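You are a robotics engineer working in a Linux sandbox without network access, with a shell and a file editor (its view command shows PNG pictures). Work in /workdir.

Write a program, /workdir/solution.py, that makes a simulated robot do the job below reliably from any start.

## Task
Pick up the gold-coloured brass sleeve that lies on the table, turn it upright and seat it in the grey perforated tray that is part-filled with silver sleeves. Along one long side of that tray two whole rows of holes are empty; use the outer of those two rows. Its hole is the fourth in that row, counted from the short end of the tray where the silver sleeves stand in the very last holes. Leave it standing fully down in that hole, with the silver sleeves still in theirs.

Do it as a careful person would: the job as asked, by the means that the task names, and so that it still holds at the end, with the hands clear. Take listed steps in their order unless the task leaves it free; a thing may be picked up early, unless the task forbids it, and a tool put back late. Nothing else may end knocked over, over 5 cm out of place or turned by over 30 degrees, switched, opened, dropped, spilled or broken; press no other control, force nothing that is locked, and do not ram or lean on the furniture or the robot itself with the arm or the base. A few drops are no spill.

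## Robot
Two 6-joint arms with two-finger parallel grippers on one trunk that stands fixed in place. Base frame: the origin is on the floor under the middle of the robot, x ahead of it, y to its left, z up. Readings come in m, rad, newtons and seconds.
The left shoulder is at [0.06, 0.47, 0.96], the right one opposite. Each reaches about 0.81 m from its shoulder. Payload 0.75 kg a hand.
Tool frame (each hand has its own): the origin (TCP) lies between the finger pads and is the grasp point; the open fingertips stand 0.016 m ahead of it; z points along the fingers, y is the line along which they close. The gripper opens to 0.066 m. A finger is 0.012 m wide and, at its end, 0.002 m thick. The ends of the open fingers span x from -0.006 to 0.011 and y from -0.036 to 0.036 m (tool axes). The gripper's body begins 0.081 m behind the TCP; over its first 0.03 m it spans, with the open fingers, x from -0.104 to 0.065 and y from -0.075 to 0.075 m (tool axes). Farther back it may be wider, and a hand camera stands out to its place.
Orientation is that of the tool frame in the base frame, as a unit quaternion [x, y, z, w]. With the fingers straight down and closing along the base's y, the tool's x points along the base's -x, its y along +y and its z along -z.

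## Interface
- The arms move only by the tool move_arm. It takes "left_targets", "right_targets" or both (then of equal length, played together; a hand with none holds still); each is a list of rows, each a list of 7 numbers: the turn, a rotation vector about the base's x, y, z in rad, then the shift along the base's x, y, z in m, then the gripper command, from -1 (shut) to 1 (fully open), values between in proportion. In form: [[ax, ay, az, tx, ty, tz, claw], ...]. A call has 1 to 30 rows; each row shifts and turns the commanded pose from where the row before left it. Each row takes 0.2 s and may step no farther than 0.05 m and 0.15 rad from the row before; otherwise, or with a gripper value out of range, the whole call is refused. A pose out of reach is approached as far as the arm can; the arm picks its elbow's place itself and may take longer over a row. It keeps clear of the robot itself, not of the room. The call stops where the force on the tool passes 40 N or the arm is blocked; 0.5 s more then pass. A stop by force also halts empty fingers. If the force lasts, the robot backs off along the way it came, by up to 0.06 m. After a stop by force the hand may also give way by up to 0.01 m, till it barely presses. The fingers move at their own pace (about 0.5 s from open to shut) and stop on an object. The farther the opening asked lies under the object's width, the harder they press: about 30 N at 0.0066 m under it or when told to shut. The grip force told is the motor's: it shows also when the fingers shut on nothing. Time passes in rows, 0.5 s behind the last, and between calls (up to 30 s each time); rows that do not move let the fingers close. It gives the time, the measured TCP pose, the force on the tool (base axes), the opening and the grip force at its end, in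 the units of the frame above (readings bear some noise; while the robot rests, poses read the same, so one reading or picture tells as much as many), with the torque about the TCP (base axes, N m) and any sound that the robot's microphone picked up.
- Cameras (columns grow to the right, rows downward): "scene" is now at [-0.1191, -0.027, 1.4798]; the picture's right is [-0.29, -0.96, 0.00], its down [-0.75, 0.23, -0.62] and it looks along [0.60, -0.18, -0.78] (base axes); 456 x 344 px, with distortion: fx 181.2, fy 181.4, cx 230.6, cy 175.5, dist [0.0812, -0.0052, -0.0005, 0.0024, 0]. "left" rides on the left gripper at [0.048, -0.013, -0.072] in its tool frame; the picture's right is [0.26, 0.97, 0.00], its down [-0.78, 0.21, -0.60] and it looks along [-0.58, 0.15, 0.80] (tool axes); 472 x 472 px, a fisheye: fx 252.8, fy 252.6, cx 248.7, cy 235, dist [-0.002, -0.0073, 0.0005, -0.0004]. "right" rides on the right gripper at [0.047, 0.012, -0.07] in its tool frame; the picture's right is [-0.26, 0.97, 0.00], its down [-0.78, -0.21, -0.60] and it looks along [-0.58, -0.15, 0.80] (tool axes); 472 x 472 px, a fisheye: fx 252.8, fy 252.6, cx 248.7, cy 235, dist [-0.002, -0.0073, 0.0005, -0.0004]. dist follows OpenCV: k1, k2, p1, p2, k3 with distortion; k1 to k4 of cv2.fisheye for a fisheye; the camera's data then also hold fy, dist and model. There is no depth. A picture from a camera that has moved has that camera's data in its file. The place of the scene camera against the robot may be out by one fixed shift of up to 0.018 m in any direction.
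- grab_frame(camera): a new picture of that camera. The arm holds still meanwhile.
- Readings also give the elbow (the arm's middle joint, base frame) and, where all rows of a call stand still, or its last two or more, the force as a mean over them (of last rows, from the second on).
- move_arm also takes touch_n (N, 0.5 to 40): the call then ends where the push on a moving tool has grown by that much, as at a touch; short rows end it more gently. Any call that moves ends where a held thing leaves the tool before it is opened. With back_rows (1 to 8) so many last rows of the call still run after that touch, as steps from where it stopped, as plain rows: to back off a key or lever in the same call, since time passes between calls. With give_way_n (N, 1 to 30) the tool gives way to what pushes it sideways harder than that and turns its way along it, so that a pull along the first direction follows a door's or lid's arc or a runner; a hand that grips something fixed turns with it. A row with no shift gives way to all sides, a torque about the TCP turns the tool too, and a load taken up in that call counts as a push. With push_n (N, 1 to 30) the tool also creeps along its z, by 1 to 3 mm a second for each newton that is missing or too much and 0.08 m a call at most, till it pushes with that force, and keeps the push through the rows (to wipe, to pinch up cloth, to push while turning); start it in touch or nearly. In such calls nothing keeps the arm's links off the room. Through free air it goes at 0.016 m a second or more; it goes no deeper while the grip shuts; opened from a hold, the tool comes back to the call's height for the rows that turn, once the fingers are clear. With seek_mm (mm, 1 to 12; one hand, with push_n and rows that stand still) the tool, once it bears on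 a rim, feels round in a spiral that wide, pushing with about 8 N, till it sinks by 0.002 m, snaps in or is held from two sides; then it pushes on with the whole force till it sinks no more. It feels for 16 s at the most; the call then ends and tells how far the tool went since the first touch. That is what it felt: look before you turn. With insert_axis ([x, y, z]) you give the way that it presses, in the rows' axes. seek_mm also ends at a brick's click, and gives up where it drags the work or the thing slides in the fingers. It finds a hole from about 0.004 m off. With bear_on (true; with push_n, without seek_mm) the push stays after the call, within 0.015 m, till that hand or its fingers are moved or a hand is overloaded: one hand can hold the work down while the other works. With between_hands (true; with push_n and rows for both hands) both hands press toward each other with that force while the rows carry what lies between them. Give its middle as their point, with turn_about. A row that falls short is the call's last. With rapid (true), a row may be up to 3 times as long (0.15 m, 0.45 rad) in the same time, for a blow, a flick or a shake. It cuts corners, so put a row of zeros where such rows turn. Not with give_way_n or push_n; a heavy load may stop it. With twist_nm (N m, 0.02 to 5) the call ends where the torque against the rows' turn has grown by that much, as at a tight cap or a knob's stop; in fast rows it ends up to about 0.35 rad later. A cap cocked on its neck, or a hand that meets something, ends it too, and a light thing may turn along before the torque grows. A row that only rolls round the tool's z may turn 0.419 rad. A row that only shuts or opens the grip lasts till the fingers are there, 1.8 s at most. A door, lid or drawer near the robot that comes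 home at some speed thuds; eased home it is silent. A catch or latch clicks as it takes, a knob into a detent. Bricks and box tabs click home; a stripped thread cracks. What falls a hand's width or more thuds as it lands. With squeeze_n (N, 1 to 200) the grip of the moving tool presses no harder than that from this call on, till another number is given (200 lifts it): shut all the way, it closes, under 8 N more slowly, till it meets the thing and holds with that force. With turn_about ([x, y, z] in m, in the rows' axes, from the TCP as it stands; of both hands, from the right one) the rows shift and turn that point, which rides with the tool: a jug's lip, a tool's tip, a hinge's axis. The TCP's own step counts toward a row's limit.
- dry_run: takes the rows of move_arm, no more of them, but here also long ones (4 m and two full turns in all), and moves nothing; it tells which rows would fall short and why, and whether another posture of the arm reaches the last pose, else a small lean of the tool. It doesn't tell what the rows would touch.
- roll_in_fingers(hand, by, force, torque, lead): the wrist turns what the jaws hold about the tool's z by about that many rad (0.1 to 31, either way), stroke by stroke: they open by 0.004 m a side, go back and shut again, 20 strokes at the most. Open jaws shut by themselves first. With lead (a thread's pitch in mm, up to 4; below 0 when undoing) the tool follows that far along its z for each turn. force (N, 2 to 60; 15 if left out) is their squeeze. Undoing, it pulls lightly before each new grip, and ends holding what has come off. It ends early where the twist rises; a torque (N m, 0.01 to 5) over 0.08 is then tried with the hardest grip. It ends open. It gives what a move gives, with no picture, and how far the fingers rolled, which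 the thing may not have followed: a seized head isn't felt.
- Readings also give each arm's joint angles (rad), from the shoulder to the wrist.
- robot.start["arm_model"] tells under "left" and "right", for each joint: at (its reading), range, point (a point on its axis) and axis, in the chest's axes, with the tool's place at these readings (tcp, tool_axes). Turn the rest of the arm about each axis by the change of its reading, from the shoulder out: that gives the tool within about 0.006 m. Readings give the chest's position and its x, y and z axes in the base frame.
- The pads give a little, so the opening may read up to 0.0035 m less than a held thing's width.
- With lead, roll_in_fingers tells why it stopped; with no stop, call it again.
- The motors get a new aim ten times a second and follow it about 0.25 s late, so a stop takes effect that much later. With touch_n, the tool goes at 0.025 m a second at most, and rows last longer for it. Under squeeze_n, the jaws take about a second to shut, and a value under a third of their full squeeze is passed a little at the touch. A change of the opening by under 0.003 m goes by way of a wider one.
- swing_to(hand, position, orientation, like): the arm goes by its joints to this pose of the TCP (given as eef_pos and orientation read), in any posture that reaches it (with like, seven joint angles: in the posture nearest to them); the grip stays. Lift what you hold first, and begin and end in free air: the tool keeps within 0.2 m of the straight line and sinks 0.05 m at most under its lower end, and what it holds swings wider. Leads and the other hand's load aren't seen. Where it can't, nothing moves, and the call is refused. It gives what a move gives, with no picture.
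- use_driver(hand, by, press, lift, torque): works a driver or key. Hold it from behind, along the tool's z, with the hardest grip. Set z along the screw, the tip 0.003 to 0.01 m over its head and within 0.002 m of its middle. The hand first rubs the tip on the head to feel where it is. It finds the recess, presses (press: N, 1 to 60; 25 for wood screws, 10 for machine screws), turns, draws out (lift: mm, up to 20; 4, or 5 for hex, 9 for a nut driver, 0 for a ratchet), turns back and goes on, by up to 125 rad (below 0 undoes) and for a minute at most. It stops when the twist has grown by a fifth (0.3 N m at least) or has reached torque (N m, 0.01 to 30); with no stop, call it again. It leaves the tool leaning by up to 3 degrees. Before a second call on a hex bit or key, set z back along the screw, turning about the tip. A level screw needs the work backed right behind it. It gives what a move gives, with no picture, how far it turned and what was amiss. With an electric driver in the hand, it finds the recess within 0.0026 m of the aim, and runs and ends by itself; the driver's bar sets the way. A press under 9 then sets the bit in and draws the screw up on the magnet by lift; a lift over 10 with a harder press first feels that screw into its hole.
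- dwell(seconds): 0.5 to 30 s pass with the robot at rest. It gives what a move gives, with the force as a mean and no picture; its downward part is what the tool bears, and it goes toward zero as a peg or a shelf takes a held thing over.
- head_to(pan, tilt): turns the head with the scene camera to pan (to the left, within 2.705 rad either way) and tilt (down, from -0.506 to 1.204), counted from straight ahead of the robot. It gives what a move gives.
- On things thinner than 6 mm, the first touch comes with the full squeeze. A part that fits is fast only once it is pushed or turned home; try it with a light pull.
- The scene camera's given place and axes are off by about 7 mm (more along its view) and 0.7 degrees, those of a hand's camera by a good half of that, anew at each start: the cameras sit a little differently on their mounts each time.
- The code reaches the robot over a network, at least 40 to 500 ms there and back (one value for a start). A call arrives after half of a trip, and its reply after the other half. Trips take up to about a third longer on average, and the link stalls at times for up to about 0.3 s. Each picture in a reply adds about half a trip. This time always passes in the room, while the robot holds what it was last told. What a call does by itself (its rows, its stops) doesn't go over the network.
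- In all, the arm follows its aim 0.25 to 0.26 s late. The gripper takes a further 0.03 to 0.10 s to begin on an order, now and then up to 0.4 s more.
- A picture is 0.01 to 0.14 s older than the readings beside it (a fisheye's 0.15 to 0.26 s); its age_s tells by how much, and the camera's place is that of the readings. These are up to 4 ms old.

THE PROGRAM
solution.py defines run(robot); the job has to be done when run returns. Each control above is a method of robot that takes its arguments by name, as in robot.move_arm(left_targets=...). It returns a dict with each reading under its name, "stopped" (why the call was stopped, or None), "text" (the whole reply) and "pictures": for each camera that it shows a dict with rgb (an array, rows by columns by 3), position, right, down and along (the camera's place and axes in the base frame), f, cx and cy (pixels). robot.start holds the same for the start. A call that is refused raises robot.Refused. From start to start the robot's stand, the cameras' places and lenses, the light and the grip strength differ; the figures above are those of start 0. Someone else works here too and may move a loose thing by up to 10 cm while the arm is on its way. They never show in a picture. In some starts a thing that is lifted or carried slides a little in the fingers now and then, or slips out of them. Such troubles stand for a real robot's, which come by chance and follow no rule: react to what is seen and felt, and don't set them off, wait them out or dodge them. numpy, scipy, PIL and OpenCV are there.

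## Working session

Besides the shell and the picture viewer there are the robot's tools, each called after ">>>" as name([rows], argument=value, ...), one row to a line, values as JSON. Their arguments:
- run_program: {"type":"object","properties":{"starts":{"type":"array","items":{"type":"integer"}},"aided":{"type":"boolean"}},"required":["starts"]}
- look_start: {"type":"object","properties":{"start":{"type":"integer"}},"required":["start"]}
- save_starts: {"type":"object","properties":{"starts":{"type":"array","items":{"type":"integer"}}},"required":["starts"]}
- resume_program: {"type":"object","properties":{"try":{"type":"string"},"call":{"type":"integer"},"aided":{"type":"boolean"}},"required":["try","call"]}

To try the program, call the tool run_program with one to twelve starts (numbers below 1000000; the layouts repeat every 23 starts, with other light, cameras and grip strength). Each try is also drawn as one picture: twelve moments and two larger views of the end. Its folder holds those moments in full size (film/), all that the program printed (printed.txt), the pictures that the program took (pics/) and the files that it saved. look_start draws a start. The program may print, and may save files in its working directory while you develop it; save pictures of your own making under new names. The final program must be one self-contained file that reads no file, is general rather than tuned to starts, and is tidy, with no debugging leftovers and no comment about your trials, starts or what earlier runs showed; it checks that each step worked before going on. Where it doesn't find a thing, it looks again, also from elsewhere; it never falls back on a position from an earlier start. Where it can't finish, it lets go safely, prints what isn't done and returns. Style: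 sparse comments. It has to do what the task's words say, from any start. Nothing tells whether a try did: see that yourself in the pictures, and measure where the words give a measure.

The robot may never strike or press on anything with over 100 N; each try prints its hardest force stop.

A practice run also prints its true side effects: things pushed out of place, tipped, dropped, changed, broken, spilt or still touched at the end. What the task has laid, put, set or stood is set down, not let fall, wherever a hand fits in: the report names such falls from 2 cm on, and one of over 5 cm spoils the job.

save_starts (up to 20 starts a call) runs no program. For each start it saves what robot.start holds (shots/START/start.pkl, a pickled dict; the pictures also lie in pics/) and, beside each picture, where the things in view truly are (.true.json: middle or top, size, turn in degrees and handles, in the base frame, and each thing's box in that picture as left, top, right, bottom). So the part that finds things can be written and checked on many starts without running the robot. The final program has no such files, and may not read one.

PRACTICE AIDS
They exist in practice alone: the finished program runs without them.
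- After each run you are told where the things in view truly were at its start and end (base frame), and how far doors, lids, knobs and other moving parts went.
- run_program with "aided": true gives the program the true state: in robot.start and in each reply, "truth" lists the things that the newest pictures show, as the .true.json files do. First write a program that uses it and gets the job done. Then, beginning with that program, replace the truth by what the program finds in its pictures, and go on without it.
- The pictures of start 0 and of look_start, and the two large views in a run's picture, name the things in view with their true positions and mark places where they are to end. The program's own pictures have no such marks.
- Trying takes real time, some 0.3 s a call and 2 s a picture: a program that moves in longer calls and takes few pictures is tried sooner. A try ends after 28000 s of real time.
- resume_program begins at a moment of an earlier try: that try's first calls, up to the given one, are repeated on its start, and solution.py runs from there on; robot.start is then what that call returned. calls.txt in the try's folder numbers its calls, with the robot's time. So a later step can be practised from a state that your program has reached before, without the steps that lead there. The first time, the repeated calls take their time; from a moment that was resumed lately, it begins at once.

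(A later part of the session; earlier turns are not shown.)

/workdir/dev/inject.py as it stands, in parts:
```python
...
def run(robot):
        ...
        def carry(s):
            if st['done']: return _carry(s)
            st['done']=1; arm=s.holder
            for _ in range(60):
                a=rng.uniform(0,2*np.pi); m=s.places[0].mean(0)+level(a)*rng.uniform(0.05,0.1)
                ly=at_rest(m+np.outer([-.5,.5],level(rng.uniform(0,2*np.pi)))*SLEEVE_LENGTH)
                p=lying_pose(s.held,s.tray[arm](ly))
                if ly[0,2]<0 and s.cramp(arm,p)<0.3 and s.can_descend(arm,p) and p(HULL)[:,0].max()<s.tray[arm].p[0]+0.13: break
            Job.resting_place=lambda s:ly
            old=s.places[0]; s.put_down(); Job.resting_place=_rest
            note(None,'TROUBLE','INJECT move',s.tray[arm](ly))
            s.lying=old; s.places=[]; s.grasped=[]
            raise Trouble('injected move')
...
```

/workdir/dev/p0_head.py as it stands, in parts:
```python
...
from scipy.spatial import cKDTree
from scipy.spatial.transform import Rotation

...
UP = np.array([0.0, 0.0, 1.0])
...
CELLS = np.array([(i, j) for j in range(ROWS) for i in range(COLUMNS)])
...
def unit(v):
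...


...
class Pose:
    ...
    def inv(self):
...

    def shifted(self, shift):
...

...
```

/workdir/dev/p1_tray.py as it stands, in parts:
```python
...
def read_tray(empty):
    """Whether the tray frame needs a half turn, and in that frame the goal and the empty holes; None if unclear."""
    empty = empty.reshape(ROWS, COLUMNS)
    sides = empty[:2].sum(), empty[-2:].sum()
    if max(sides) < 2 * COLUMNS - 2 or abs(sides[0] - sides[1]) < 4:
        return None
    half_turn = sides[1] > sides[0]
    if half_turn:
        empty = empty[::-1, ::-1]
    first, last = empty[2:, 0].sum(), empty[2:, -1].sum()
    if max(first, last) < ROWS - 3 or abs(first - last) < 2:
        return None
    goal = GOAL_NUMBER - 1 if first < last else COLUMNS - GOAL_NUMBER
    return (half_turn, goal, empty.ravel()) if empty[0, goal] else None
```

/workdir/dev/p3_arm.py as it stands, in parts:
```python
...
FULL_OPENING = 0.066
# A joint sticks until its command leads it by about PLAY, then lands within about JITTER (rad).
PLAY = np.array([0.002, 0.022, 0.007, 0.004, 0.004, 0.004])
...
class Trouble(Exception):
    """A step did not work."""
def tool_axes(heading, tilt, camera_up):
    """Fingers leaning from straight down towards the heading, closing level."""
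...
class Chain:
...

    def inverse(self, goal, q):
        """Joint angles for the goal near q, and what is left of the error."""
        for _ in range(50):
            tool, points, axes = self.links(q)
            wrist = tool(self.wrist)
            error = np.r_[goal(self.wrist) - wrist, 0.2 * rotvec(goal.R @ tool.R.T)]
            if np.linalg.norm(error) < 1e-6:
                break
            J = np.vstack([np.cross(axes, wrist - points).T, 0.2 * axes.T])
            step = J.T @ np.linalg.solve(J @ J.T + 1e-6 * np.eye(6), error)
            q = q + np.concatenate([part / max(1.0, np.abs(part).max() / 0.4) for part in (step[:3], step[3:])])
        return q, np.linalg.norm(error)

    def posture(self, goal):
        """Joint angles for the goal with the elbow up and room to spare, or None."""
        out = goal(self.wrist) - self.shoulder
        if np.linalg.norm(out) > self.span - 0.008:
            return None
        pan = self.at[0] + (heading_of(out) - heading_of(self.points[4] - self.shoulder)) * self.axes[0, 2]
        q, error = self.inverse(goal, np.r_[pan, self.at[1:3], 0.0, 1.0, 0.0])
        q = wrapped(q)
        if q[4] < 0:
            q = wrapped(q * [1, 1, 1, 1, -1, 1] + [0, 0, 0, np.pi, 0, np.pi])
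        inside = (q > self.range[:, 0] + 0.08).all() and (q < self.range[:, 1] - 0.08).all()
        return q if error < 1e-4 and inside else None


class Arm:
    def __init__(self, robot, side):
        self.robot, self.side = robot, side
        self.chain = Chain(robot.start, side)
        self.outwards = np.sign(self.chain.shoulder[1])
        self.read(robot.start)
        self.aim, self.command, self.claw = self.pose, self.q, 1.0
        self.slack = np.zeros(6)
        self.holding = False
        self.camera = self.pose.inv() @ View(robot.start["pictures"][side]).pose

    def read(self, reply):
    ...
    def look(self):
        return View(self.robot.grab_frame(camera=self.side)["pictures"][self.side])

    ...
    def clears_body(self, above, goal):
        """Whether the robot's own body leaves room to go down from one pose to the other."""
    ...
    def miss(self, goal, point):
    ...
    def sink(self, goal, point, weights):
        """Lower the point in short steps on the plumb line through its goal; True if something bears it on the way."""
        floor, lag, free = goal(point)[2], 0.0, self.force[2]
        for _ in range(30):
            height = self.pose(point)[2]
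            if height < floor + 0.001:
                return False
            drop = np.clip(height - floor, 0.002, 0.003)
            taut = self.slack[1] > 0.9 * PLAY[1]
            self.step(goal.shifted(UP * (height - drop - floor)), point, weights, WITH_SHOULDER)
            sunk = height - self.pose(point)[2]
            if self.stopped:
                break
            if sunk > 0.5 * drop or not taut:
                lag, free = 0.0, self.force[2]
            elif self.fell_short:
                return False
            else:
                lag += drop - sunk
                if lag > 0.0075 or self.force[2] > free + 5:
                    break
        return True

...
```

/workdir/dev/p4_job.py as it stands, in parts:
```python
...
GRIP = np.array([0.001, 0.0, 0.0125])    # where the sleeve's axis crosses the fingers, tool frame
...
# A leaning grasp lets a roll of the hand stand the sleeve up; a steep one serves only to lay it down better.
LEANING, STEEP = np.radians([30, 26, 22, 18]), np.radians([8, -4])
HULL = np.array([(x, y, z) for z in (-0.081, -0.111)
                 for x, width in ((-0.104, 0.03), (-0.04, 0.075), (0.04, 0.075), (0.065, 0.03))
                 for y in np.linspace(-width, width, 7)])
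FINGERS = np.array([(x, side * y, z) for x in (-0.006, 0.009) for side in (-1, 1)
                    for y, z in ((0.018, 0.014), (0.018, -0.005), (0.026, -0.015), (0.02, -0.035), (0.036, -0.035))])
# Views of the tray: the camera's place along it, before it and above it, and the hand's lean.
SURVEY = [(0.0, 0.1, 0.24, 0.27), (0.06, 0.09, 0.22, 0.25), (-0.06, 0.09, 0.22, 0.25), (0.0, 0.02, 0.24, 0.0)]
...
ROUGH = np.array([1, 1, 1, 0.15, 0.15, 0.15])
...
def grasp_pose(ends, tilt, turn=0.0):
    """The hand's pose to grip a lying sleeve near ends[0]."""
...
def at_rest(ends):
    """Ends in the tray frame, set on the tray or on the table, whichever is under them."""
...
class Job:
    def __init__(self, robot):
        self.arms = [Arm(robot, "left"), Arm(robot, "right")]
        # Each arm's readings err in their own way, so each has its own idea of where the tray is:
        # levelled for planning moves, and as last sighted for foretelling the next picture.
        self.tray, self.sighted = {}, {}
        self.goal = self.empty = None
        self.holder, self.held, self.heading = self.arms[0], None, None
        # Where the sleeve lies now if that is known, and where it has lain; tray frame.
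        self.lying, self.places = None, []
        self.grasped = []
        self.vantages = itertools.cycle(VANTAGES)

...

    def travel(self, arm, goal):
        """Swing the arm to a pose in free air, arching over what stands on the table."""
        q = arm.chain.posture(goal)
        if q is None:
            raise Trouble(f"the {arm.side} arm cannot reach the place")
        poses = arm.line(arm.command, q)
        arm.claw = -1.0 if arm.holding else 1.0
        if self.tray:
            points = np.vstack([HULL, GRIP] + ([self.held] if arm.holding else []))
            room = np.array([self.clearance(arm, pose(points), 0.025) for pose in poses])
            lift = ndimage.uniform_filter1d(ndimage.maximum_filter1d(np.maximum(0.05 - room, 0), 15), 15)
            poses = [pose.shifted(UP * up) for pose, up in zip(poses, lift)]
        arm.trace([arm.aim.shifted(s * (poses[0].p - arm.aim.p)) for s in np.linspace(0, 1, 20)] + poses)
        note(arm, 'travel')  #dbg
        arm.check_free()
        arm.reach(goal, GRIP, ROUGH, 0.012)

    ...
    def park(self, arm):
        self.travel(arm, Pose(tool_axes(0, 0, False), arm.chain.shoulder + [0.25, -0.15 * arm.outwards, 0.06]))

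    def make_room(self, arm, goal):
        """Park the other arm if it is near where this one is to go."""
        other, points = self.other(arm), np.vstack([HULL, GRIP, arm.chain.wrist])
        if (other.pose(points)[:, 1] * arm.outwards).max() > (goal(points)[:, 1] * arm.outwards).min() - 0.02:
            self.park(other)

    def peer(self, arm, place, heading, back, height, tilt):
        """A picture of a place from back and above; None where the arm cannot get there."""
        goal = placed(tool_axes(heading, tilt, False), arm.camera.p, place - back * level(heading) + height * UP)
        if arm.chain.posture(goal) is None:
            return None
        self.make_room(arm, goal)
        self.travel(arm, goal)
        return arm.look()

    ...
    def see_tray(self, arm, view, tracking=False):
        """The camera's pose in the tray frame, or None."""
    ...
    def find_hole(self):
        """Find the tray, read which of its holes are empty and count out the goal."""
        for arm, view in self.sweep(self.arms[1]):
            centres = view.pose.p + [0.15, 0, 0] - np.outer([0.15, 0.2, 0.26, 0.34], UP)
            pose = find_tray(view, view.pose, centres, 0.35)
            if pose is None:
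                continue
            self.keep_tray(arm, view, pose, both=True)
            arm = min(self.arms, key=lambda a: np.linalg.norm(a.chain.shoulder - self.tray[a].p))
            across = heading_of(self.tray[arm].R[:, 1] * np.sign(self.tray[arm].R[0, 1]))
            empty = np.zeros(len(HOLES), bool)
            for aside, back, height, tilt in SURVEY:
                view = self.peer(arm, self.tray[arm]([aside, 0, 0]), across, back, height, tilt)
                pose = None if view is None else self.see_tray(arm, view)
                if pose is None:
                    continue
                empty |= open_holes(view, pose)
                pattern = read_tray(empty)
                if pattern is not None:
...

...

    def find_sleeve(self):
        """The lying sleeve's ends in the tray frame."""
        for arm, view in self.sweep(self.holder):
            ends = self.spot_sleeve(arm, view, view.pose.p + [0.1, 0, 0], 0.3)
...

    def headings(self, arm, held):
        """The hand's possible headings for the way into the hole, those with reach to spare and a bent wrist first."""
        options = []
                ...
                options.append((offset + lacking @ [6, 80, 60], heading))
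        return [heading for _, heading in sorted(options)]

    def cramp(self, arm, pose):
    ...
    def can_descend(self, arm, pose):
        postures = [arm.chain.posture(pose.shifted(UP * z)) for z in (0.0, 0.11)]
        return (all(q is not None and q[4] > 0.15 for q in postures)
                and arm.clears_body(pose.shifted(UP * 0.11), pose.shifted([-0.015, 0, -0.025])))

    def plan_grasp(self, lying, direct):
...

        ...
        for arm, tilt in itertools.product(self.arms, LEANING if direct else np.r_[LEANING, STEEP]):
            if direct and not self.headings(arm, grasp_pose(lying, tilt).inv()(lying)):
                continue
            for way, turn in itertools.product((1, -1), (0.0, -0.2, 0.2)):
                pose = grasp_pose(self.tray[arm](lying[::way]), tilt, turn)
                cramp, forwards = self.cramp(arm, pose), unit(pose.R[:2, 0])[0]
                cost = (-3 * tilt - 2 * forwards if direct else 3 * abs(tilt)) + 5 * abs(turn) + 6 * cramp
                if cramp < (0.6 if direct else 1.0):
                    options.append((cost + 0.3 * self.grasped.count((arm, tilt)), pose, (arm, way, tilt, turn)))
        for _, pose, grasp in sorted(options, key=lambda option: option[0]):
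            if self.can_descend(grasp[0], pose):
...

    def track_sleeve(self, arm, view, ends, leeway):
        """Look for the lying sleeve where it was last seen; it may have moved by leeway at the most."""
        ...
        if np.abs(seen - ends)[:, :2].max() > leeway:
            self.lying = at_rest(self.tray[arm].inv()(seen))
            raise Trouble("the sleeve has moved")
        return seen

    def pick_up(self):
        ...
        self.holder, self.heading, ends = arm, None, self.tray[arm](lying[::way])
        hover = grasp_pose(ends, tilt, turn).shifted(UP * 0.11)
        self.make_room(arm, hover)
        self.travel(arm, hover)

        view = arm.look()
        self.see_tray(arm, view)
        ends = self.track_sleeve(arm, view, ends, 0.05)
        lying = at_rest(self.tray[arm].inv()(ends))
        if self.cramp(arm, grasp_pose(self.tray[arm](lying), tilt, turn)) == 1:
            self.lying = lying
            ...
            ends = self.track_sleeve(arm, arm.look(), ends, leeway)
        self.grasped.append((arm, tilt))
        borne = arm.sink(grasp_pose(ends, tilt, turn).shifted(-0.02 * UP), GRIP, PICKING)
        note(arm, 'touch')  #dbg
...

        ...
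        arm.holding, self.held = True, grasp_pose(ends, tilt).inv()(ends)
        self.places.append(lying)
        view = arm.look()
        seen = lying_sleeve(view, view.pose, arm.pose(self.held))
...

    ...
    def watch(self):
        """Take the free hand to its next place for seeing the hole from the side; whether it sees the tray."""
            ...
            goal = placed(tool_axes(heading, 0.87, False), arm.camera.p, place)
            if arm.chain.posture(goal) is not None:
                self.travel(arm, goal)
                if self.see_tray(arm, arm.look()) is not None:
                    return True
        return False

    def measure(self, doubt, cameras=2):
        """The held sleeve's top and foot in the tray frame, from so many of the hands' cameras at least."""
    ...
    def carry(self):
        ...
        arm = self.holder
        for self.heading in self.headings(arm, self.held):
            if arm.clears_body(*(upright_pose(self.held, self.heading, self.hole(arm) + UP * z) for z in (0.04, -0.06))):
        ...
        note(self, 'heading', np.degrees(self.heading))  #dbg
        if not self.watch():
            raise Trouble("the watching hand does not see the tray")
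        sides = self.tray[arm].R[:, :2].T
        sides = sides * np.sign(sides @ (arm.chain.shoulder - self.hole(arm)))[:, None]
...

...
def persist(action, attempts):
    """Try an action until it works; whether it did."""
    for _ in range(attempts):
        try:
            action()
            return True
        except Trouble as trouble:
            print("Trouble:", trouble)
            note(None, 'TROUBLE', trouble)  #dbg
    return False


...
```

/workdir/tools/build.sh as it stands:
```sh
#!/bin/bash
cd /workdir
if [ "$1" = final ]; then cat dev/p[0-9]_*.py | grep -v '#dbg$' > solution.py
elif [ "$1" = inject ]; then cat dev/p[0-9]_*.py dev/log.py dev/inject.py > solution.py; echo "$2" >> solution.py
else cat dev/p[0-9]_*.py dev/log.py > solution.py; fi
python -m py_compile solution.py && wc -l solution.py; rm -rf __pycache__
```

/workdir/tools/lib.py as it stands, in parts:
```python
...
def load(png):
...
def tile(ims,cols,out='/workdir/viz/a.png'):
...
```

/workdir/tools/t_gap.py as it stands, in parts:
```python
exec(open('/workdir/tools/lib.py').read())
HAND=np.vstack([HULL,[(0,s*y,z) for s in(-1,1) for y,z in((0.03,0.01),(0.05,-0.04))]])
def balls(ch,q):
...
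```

```bash
cd /workdir && python - <<'E'
def sub(f,a,b):
    s=open(f).read(); assert s.count(a)==1,(f,a,s.count(a)); open(f,'w').write(s.replace(a,b))
J,A,T,H='dev/p4_job.py','dev/p3_arm.py','dev/p1_tray.py','dev/p0_head.py'
sub(H,'from scipy.spatial.transform','from scipy.spatial.distance import cdist\nfrom scipy.spatial.transform')
sub(T,'''    return (half_turn, goal, empty.ravel()) if empty[0, goal] else None
''','''    return (half_turn, goal, empty.ravel() | (CELLS[:, 1] < 2)) if empty[0, goal] else None
''')
hull='''HULL = np.array([(x, y, z) for z in (-0.081, -0.111)
                 for x, width in ((-0.104, 0.03), (-0.04, 0.075), (0.04, 0.075), (0.065, 0.03))
                 for y in np.linspace(-width, width, 7)])
FINGERS = np.array([(x, side * y, z) for x in (-0.006, 0.009) for side in (-1, 1)
                    for y, z in ((0.018, 0.014), (0.018, -0.005), (0.026, -0.015), (0.02, -0.035), (0.036, -0.035))])
'''
sub(J,hull,'')
sub(A,'''# A joint sticks''','''# Outlines of the gripper's body and of its half-open fingers, tool frame.
'''+hull+'''# A joint sticks''')
sub(A,'''    def inverse(self, goal, q):''','''    def balls(self, q):
        """Centres and radii of balls that cover the forearm and the hand."""
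        tool, points, _ = self.links(q)
        links = np.vstack([np.linspace(points[2], points[4], 6), tool(0.65 * self.wrist)])
        hand = tool(np.vstack([HULL, FINGERS * [1, 1.5, 1]]))
        return np.vstack([links, hand]), np.r_[np.full(len(links), 0.05), np.full(len(hand), 0.01)]

    def inverse(self, goal, q):''')
sub(A,'''                if lag > 0.0075 or self.force[2] > free + 5:
''','''                if lag > 0.025 or (self.force[2] > 8 and (lag > 0.0075 or self.force[2] > free + 5)):
''')
sub(J,'np.radians([30, 26, 22, 18])','np.radians([30, 26, 22, 18, 15])')
sub(J,'''    def travel(self, arm, goal):
        """Swing the arm to a pose in free air, arching over what stands on the table."""
        q = arm.chain.posture(goal)
        if q is None:
            raise Trouble(f"the {arm.side} arm cannot reach the place")
''','''    def crowded(self, arm, q, gap):
        """Whether the way to the joint angles closes in on the other arm to less than gap."""
        other = self.other(arm)
        centres, radii = other.chain.balls(other.q)
        gaps = [(cdist(arm.chain.balls(step)[0], centres) - radii - radii[:, None]).min()
                for step in np.linspace(arm.q, q, 25)]
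        return min(gaps) < min(gap, gaps[0] - 0.005)

    def travel(self, arm, goal, gap=0.05):
        """Swing the arm to a pose in free air, arching over what stands on the table; the other arm makes way."""
        q = arm.chain.posture(goal)
        if q is None:
            raise Trouble(f"the {arm.side} arm cannot reach the place")
        if self.crowded(arm, q, gap):
            self.park(self.other(arm))
''')
sub(J,'''        self.travel(arm, Pose(tool_axes(0, 0, False), arm.chain.shoulder + [0.25, -0.15 * arm.outwards, 0.06]))

    def make_room(self, arm, goal):
        """Park the other arm if it is near where this one is to go."""
        other, points = self.other(arm), np.vstack([HULL, GRIP, arm.chain.wrist])
        if (other.pose(points)[:, 1] * arm.outwards).max() > (goal(points)[:, 1] * arm.outwards).min() - 0.02:
            self.park(other)
''','''        goal = Pose(tool_axes(0, 0, False), arm.chain.shoulder + [0.25, -0.15 * arm.outwards, 0.06])
        if not arm.holding and np.linalg.norm(arm.miss(goal, GRIP) * ROUGH) > 0.04:
            self.travel(arm, goal, gap=-np.inf)
''')
sub(J,'''            return None
        self.make_room(arm, goal)
''','''            return None
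''')
sub(J,'''    def find_sleeve(self):
        """The lying sleeve's ends in the tray frame."""
''','''    def locate(self, arm, view, ends):
        """The lying sleeve's ends in the tray frame."""
        tray = self.sighted[arm] if self.see_tray(arm, view) else self.tray[arm]
        return at_rest(tray.inv()(ends))

    def find_sleeve(self):
''')
sub(J,'''                self.see_tray(arm, view)
                return at_rest(self.tray[arm].inv()(ends))
''','''                return self.locate(arm, view, ends)
''')
sub(J,'''        """The hand's possible headings for the way into the hole, those with reach to spare and a bent wrist first."""''',
'''        """Costs and headings of the hand's ways into the hole; best is a bent wrist with reach and room to spare."""''')
sub(J,'''        return [heading for _, heading in sorted(options)]
''','''        return sorted(options)
''')
sub(J,'''        postures = [arm.chain.posture(pose.shifted(UP * z)) for z in (0.0, 0.11)]
        return (all(q is not None and q[4] > 0.15 for q in postures)
                and arm.clears_body(pose.shifted(UP * 0.11), pose.shifted([-0.015, 0, -0.025])))
''','''        above, below = pose.shifted(UP * 0.11), pose.shifted([-0.01, 0, -0.02])
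        if any(q is None or q[4] < 0.15 for q in map(arm.chain.posture, (above, below))):
            return False
        self.park(self.other(arm))
        return arm.clears_body(above, below)
''')
sub(J,'''            if direct and not self.headings(arm, grasp_pose(lying, tilt).inv()(lying)):
                continue
            for way, turn in itertools.product((1, -1), (0.0, -0.2, 0.2)):
                pose = grasp_pose(self.tray[arm](lying[::way]), tilt, turn)
                cramp, forwards = self.cramp(arm, pose), unit(pose.R[:2, 0])[0]
                cost = (-3 * tilt - 2 * forwards if direct else 3 * abs(tilt)) + 5 * abs(turn) + 6 * cramp
                if cramp < (0.6 if direct else 1.0):
                    options.append((cost + 0.3 * self.grasped.count((arm, tilt)), pose, (arm, way, tilt, turn)))
''','''            onward = self.headings(arm, grasp_pose(lying, tilt).inv()(lying))
            if direct and not onward:
                continue
            for way, turn in itertools.product((1, -1), (0.0, -0.2, 0.2)):
                pose = grasp_pose(self.tray[arm](lying[::way]), tilt, turn)
                cramp, forwards = self.cramp(arm, pose), unit(pose.R[:2, 0])[0]
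                cost = onward[0][0] - 3 * tilt - 2 * forwards if direct else 3 * abs(tilt)
                cost += 5 * abs(turn) + 6 * cramp + 6 * np.linalg.norm(pose.p - arm.chain.shoulder)
                if cramp < (0.6 if direct else 1.0):
                    options.append((cost + self.failed.count((arm, tilt)), pose, (arm, way, tilt, turn)))
''')
sub(J,'''        self.grasped = []
''','''        self.failed = []
''')
sub(J,'''            self.lying = at_rest(self.tray[arm].inv()(seen))
''','''            self.lying = self.locate(arm, view, seen)
''')
sub(J,'''        hover = grasp_pose(ends, tilt, turn).shifted(UP * 0.11)
        self.make_room(arm, hover)
        self.travel(arm, hover)

        view = arm.look()
        self.see_tray(arm, view)
        ends = self.track_sleeve(arm, view, ends, 0.05)
        lying = at_rest(self.tray[arm].inv()(ends))
''','''        self.travel(arm, grasp_pose(ends, tilt, turn).shifted(UP * 0.11))

        view = arm.look()
        ends = self.track_sleeve(arm, view, ends, 0.05)
        lying = self.locate(arm, view, ends)
''')
sub(J,'''        self.grasped.append((arm, tilt))
''','''        self.failed.append((arm, tilt))
''')
sub(J,'''        self.places.append(lying)
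''','''        self.failed.pop()
        self.places.append(lying)
''')
sub(J,'''        self.make_room(arm, goal)
        self.travel(arm, goal.shifted(UP * 0.08))
''','''        self.park(self.other(arm))
        self.travel(arm, goal.shifted(UP * 0.08))
''')
sub(J,'''            if arm.chain.posture(goal) is not None:
                self.travel(arm, goal)
''','''            q = arm.chain.posture(goal)
            if q is not None and not self.crowded(arm, q, 0.022):
                self.travel(arm, goal, gap=0.0)
''')
sub(J,'''        for self.heading in self.headings(arm, self.held):''','''        for _, self.heading in self.headings(arm, self.held):''')
sub(J,'''        if not self.watch():
            raise Trouble("the watching hand does not see the tray")
        sides =''','''        sides =''')
sub(J,'''        self.see_tray(arm, arm.look())

    def enter''','''        self.see_tray(arm, arm.look())
        if not self.watch():
            raise Trouble("the watching hand does not see the tray")

    def enter''')
sub(J,'''    """Try an action until it works; whether it did."""
    for _ in range(attempts):
        try:
            action()
            return True
        except Trouble as trouble:
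            print("Trouble:", trouble)
''','''    """Try an action until it works or keeps failing in the same way; whether it worked."""
    troubles = []
    while len(troubles) < attempts and troubles[-4:] != 4 * (troubles[-1:] or [None]):
        try:
            action()
            return True
        except Trouble as trouble:
            print("Trouble:", trouble)
            troubles.append(str(trouble))
''')
sub('dev/inject.py','s.grasped=[]','s.failed=[]')
E
grep -n "make_room" dev/*.py; tools/build.sh inject "MODES=['drop']"
```

```text
1346 solution.py
```

>>> run_program(starts=[15,18,20,21], aided=true)

```text
start 15: the program ran to its end; ended at 134 s after 106 calls; force stops 0; side effects: none; picture: runs/014_start15/film.png
truly, at the start (base frame, m): brass sleeve middle [0.338, 0.149, 0.784], turned -90.0 degrees; front row tray hole top [0.315, -0.144, 0.782], turned -90.0 degrees; metal sleeve middle [0.403, -0.011, 0.814], turned -82.0 degrees; metal sleeve middle [0.381, -0.034, 0.814], turned 94.0 degrees; metal sleeve middle [0.403, -0.034, 0.814], turned -59.0 degrees; metal sleeve middle [0.359, -0.078, 0.814], turned -44.0 degrees; metal sleeve middle [0.359, -0.1, 0.814], turned -21.0 degrees; metal sleeve middle [0.359, -0.056, 0.814], turned -67.0 degrees; metal sleeve middle [0.359, -0.122, 0.814], turned 2.0 degrees; metal sleeve middle [0.522, 0.14, 0.818], turned -10.0 degrees; metal sleeve middle [0.522, 0.104, 0.818], turned 30.0 degrees; metal sleeve middle [0.381, -0.056, 0.814], turned 117.0 degrees; metal sleeve middle [0.359, -0.144, 0.814], turned 25.0 degrees; metal sleeve middle [0.381, -0.078, 0.814], turned 140.0 degrees; metal sleeve middle [0.522, 0.176, 0.818], turned -50.0 degrees; metal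 sleeve middle [0.381, -0.122, 0.814], turned 163.0 degrees
truly, at the end (base frame, m): brass sleeve middle [0.316, -0.143, 0.814], turned 22.0 degrees; front row tray hole top [0.315, -0.144, 0.782], turned -90.0 degrees; metal sleeve middle [0.359, -0.211, 0.814], turned 71.0 degrees; metal sleeve middle [0.381, -0.211, 0.814], turned -105.0 degrees; metal sleeve middle [0.403, -0.211, 0.814], turned 125.0 degrees; metal sleeve middle [0.381, -0.189, 0.814], turned -128.0 degrees; metal sleeve middle [0.359, -0.167, 0.814], turned 48.0 degrees; metal sleeve middle [0.403, -0.189, 0.814], turned 102.0 degrees; metal sleeve middle [0.381, -0.167, 0.814], turned -151.0 degrees; metal sleeve middle [0.403, -0.167, 0.814], turned 79.0 degrees; metal sleeve middle [0.359, -0.144, 0.814], turned 25.0 degrees; metal sleeve middle [0.381, -0.144, 0.814], turned -174.0 degrees; metal sleeve middle [0.403, -0.144, 0.814], turned 56.0 degrees; metal sleeve middle [0.359, -0.122, 0.814], turned 2.0 degrees; metal sleeve middle [0.381, -0.122, 0.814], turned 163.0 degrees; metal sleeve middle [0.403, -0.122, 0.814], turned 33.0 degrees
The brass sleeve is seated.

start 18: the program ran to its end; ended at 110 s after 62 calls; force stops 0; side effects: none; picture: runs/014_start18/film.png
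truly, at the start (base frame, m): brass sleeve middle [0.388, 0.149, 0.784], turned -90.0 degrees; front row tray hole top [0.365, -0.144, 0.782], turned -90.0 degrees; metal sleeve middle [0.409, -0.122, 0.814], turned 2.0 degrees; metal sleeve middle [0.409, -0.1, 0.814], turned -21.0 degrees; metal sleeve middle [0.409, -0.144, 0.814], turned 25.0 degrees; metal sleeve middle [0.409, -0.078, 0.814], turned -44.0 degrees; metal sleeve middle [0.409, -0.166, 0.814], turned 48.0 degrees; metal sleeve middle [0.409, -0.056, 0.814], turned -67.0 degrees; metal sleeve middle [0.431, -0.122, 0.814], turned 163.0 degrees; metal sleeve middle [0.431, -0.144, 0.814], turned -174.0 degrees; metal sleeve middle [0.431, -0.078, 0.814], turned 140.0 degrees; metal sleeve middle [0.431, -0.166, 0.814], turned -151.0 degrees; metal sleeve middle [0.431, -0.056, 0.814], turned 117.0 degrees; metal sleeve middle [0.453, -0.122, 0.814], turned 33.0 degrees; metal sleeve middle [0.453, -0.1, 0.814], turned 10.0 degrees; part-filled sleeve tray middle [0.42, -0.1, 0.796], turned -90.0 degrees
truly, at the end (base frame, m): brass sleeve middle [0.331, -0.077, 0.812], turned 31.0 degrees; front row tray hole top [0.365, -0.144, 0.782], turned -90.0 degrees; metal sleeve middle [0.409, -0.166, 0.814], turned 48.0 degrees; metal sleeve middle [0.409, -0.144, 0.814], turned 25.0 degrees; metal sleeve middle [0.409, -0.122, 0.814], turned 2.0 degrees; metal sleeve middle [0.409, -0.1, 0.814], turned -21.0 degrees; part-filled sleeve tray middle [0.42, -0.1, 0.796], turned -90.0 degrees; metal sleeve middle [0.409, -0.078, 0.814], turned -44.0 degrees; metal sleeve middle [0.431, -0.078, 0.814], turned 140.0 degrees; metal sleeve middle [0.572, 0.212, 0.818], turned -90.0 degrees; metal sleeve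 middle [0.409, -0.056, 0.814], turned -67.0 degrees; metal sleeve middle [0.569, -0.25, 0.788], turned -174.0 degrees; metal sleeve middle [0.572, 0.176, 0.818], turned -50.0 degrees; metal sleeve middle [0.431, -0.056, 0.814], turned 117.0 degrees; reject tray middle [0.6, 0.36, 0.796], turned -90.0 degrees; metal sleeve middle [0.597, -0.29, 0.788], turned 171.0 degrees
Trouble: the sleeve slipped out of the fingers
Trouble: the sleeve is not where it was
Trouble: the sleeve lies where no hand can take it
Trouble: the sleeve lies where no hand can take it
Trouble: the sleeve lies where no hand can take it
Trouble: the sleeve lies where no hand can take it
Not done: the brass sleeve is not seated in its hole.

start 20: the program ran to its end; ended at 167 s after 152 calls; force stops 0; side effects: none; picture: runs/014_start20/film.png
truly, at the start (base frame, m): brass sleeve middle [0.388, 0.149, 0.784], turned -90.0 degrees; front row tray hole top [0.365, -0.144, 0.782], turned -90.0 degrees; metal sleeve middle [0.409, -0.122, 0.814], turned 2.0 degrees; metal sleeve middle [0.409, -0.144, 0.814], turned 25.0 degrees; metal sleeve middle [0.409, -0.1, 0.814], turned -21.0 degrees; metal sleeve middle [0.409, -0.166, 0.814], turned 48.0 degrees; metal sleeve middle [0.409, -0.078, 0.814], turned -44.0 degrees; metal sleeve middle [0.431, -0.122, 0.814], turned 163.0 degrees; metal sleeve middle [0.431, -0.144, 0.814], turned -174.0 degrees; metal sleeve middle [0.409, -0.056, 0.814], turned -67.0 degrees; metal sleeve middle [0.431, -0.166, 0.814], turned -151.0 degrees; metal sleeve middle [0.431, -0.078, 0.814], turned 140.0 degrees; metal sleeve middle [0.409, -0.211, 0.814], turned 71.0 degrees; metal sleeve middle [0.431, -0.189, 0.814], turned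 -128.0 degrees; metal sleeve middle [0.453, -0.122, 0.814], turned 33.0 degrees; metal sleeve middle [0.453, -0.144, 0.814], turned 56.0 degrees
truly, at the end (base frame, m): brass sleeve middle [0.365, -0.144, 0.814], turned 44.0 degrees; front row tray hole top [0.365, -0.144, 0.782], turned -90.0 degrees; metal sleeve middle [0.409, -0.211, 0.814], turned 71.0 degrees; metal sleeve middle [0.431, -0.211, 0.814], turned -105.0 degrees; metal sleeve middle [0.431, -0.189, 0.814], turned -128.0 degrees; metal sleeve middle [0.453, -0.211, 0.814], turned 125.0 degrees; metal sleeve middle [0.409, -0.166, 0.814], turned 48.0 degrees; metal sleeve middle [0.453, -0.189, 0.814], turned 102.0 degrees; metal sleeve middle [0.431, -0.166, 0.814], turned -151.0 degrees; metal sleeve middle [0.409, -0.144, 0.814], turned 25.0 degrees; metal sleeve middle [0.453, -0.166, 0.814], turned 79.0 degrees; metal sleeve middle [0.431, -0.144, 0.814], turned -174.0 degrees; metal sleeve middle [0.409, -0.122, 0.814], turned 2.0 degrees; metal sleeve middle [0.453, -0.144, 0.814], turned 56.0 degrees; metal sleeve middle [0.431, -0.122, 0.814], turned 163.0 degrees; metal sleeve middle [0.409, -0.1, 0.814], turned -21.0 degrees
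Trouble: the sleeve slipped out of the fingers
The brass sleeve is seated.

start 21: the program ran to its end; ended at 182 s after 144 calls; force stops 0; side effects: none; picture: runs/014_start21/film.png
truly, at the start (base frame, m): brass sleeve middle [0.388, 0.149, 0.784], turned -90.0 degrees; front row tray hole top [0.365, -0.144, 0.782], turned -90.0 degrees; metal sleeve middle [0.409, -0.1, 0.814], turned -21.0 degrees; metal sleeve middle [0.409, -0.078, 0.814], turned -44.0 degrees; metal sleeve middle [0.409, -0.122, 0.814], turned 2.0 degrees; metal sleeve middle [0.409, -0.056, 0.814], turned -67.0 degrees; metal sleeve middle [0.409, -0.144, 0.814], turned 25.0 degrees; metal sleeve middle [0.409, -0.166, 0.814], turned 48.0 degrees; metal sleeve middle [0.431, -0.078, 0.814], turned 140.0 degrees; metal sleeve middle [0.431, -0.122, 0.814], turned 163.0 degrees; metal sleeve middle [0.431, -0.056, 0.814], turned 117.0 degrees; metal sleeve middle [0.431, -0.144, 0.814], turned -174.0 degrees; metal sleeve middle [0.431, -0.034, 0.814], turned 94.0 degrees; metal sleeve middle [0.431, -0.166, 0.814], turned -151.0 degrees; part-filled sleeve tray middle [0.42, -0.1, 0.796], turned -90.0 degrees; metal sleeve middle [0.409, -0.211, 0.814], turned 71.0 degrees
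truly, at the end (base frame, m): brass sleeve middle [0.366, -0.144, 0.814], turned 67.0 degrees; front row tray hole top [0.365, -0.144, 0.782], turned -90.0 degrees; metal sleeve middle [0.409, -0.211, 0.814], turned 71.0 degrees; metal sleeve middle [0.431, -0.211, 0.814], turned -105.0 degrees; metal sleeve middle [0.431, -0.189, 0.814], turned -128.0 degrees; metal sleeve middle [0.453, -0.211, 0.814], turned 125.0 degrees; metal sleeve middle [0.409, -0.166, 0.814], turned 48.0 degrees; metal sleeve middle [0.453, -0.189, 0.814], turned 102.0 degrees; metal sleeve middle [0.431, -0.166, 0.814], turned -151.0 degrees; metal sleeve middle [0.409, -0.144, 0.814], turned 25.0 degrees; metal sleeve middle [0.453, -0.166, 0.814], turned 79.0 degrees; metal sleeve middle [0.431, -0.144, 0.814], turned -174.0 degrees; metal sleeve middle [0.409, -0.122, 0.814], turned 2.0 degrees; metal sleeve middle [0.453, -0.144, 0.814], turned 56.0 degrees; metal sleeve middle [0.431, -0.122, 0.814], turned 163.0 degrees; metal sleeve middle [0.409, -0.1, 0.814], turned -21.0 degrees
Trouble: the sleeve slipped out of the fingers
The brass sleeve is seated.
```

```bash
cd /workdir && python tools/brief.py 014 | cut -c1-700; grep -E "TROUBLE|grasp|spot|track" runs/014_start18/notes.txt | cut -c1-150 | tail -22; python - <<'E'
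exec(open('/workdir/tools/lib.py').read())
L=pickle.load(open('runs/014_start18/log.pkl','rb'))
ims=[]
for i,(n,k,r) in enumerate(L):
    if n=='grab_frame' and i>36:
        im=np.ascontiguousarray(np.array(r['pictures'][k['camera']]['rgb'])[:,:,::-1]); cv2.putText(im,f"{i} {k['camera']}",(150,460),0,0.7,(0,255,255),2); ims.append(im)
print(len(ims)); tile(ims[:6],3)
E
```

```text
014_start15 9:grasp l1 18 0.0  12:nol F16. a44(39.9,8.62,7.5) a49(21.1,2.56,1.9) a55(9.0,0.86,1.7) a61(8.1,1.23,1.1) a65(7.6,0.47,1.0) 78:nol a78(-8.7,2.47,0.6) 80:lower False [15.9] 82:nol 91:lower True [32.6] 97:nol 98:seated [0.8 0.5 -0.6] 1
014_start18 6:grasp l-1 30 0.0  F13.9 35:TROUBLE INJECT drop [346.2 -65.1 910.2] 36:TROUBLE the sleeve slipped out of the fingers 49:grasp l1 30 0.0  51:TROUBLE the sleeve is not where it was 53:TROUBLE the sleeve lies where no hand can take it 55:TROUBLE the sleeve lies where no hand can take it 57:TROUBLE the sleeve lies where no hand can take it 59:TROUBLE the sleeve lies where no hand can take it
014_start20 6:grasp l1 30 0.0  F14.6 30:TROUBLE INJECT drop [362.4 103.2 872.7] 31:TROUBLE the sleeve slipped out of the fingers 40:grasp l1 30 0.0  F9.2 a77(32.3,7.84,3.1) a83(17.2,2.05,2.4) a89(8.5,1.30,2.4) a93(6.9,0.99,0.6) 102:RIM a106(10.8,1.97,5.4) a110(9.9,2.27,0.9) a114(8.2,0.52,0.7) a117(7.0,0.49,0.6) a124(-7.5,1.23,1.1) 129:lower False [18.6] 131:nol 140:lower True [32.2] 148:seated [-0.1 1.0 -0.9] 2
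014_start21 6:grasp l1 30 0.0  F16.6 35:TROUBLE INJECT drop [359.3 45.5 902.1] 36:TROUBLE the sleeve slipped out of the fingers 37:nol 48:grasp l1 26 0.0  50:nol F10. a95(31.5,11.48,4.4) a101(20.0,1.81,0.9) a105(7.8,0.31,1.1) 117:nol a117(-6.0,1.02,0.7) 120:lower False [15.8] 122:nol 132:lower True [32.2] 140:seated [-0.3 1.5 -0.3] 2
49 grasp left 1 29.999999999999996 0.0 True [-354.0 193.9 -29.0 -389.6 248.0 -29.0]
51 spot 16.0 None
51 spot 5.1 None
51 track None
51 TROUBLE the sleeve is not where it was
52 spot 17.4 None
52 spot 5.6 None
53 spot 22.3 [319.6 -71.8 808.2 336.7 -9.0 808.2]
53 TROUBLE the sleeve lies where no hand can take it
54 spot 18.0 None
54 spot 8.9 None
55 spot 23.1 [321.8 -62.8 799.0 338.9 -0.1 799.0]
55 TROUBLE the sleeve lies where no hand can take it
56 spot 16.5 None
56 spot 7.5 None
57 spot 25.6 [320.7 -66.9 803.0 337.9 -4.3 803.0]
57 TROUBLE the sleeve lies where no hand can take it
58 spot 19.7 None
58 spot 8.3 None
59 spot 25.0 None
59 spot 24.5 [323.0 -57.9 793.9 339.9 4.9 793.9]
59 TROUBLE the sleeve lies where no hand can take it
17
```

View /workdir/viz/a.png

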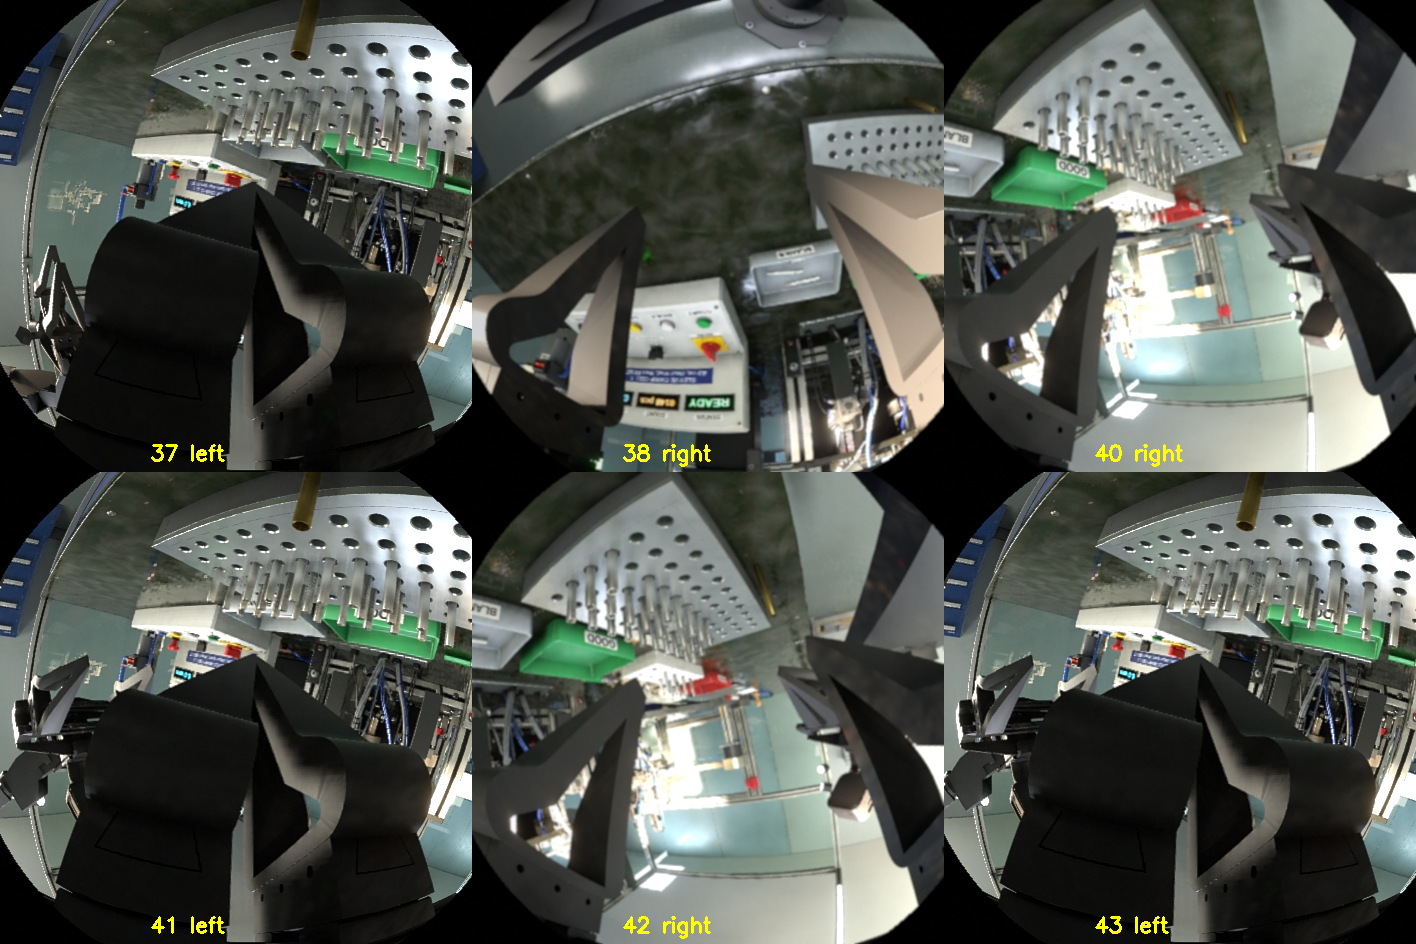

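```bash
cd /workdir && tools/build.sh
```

```text
1296 solution.py
```

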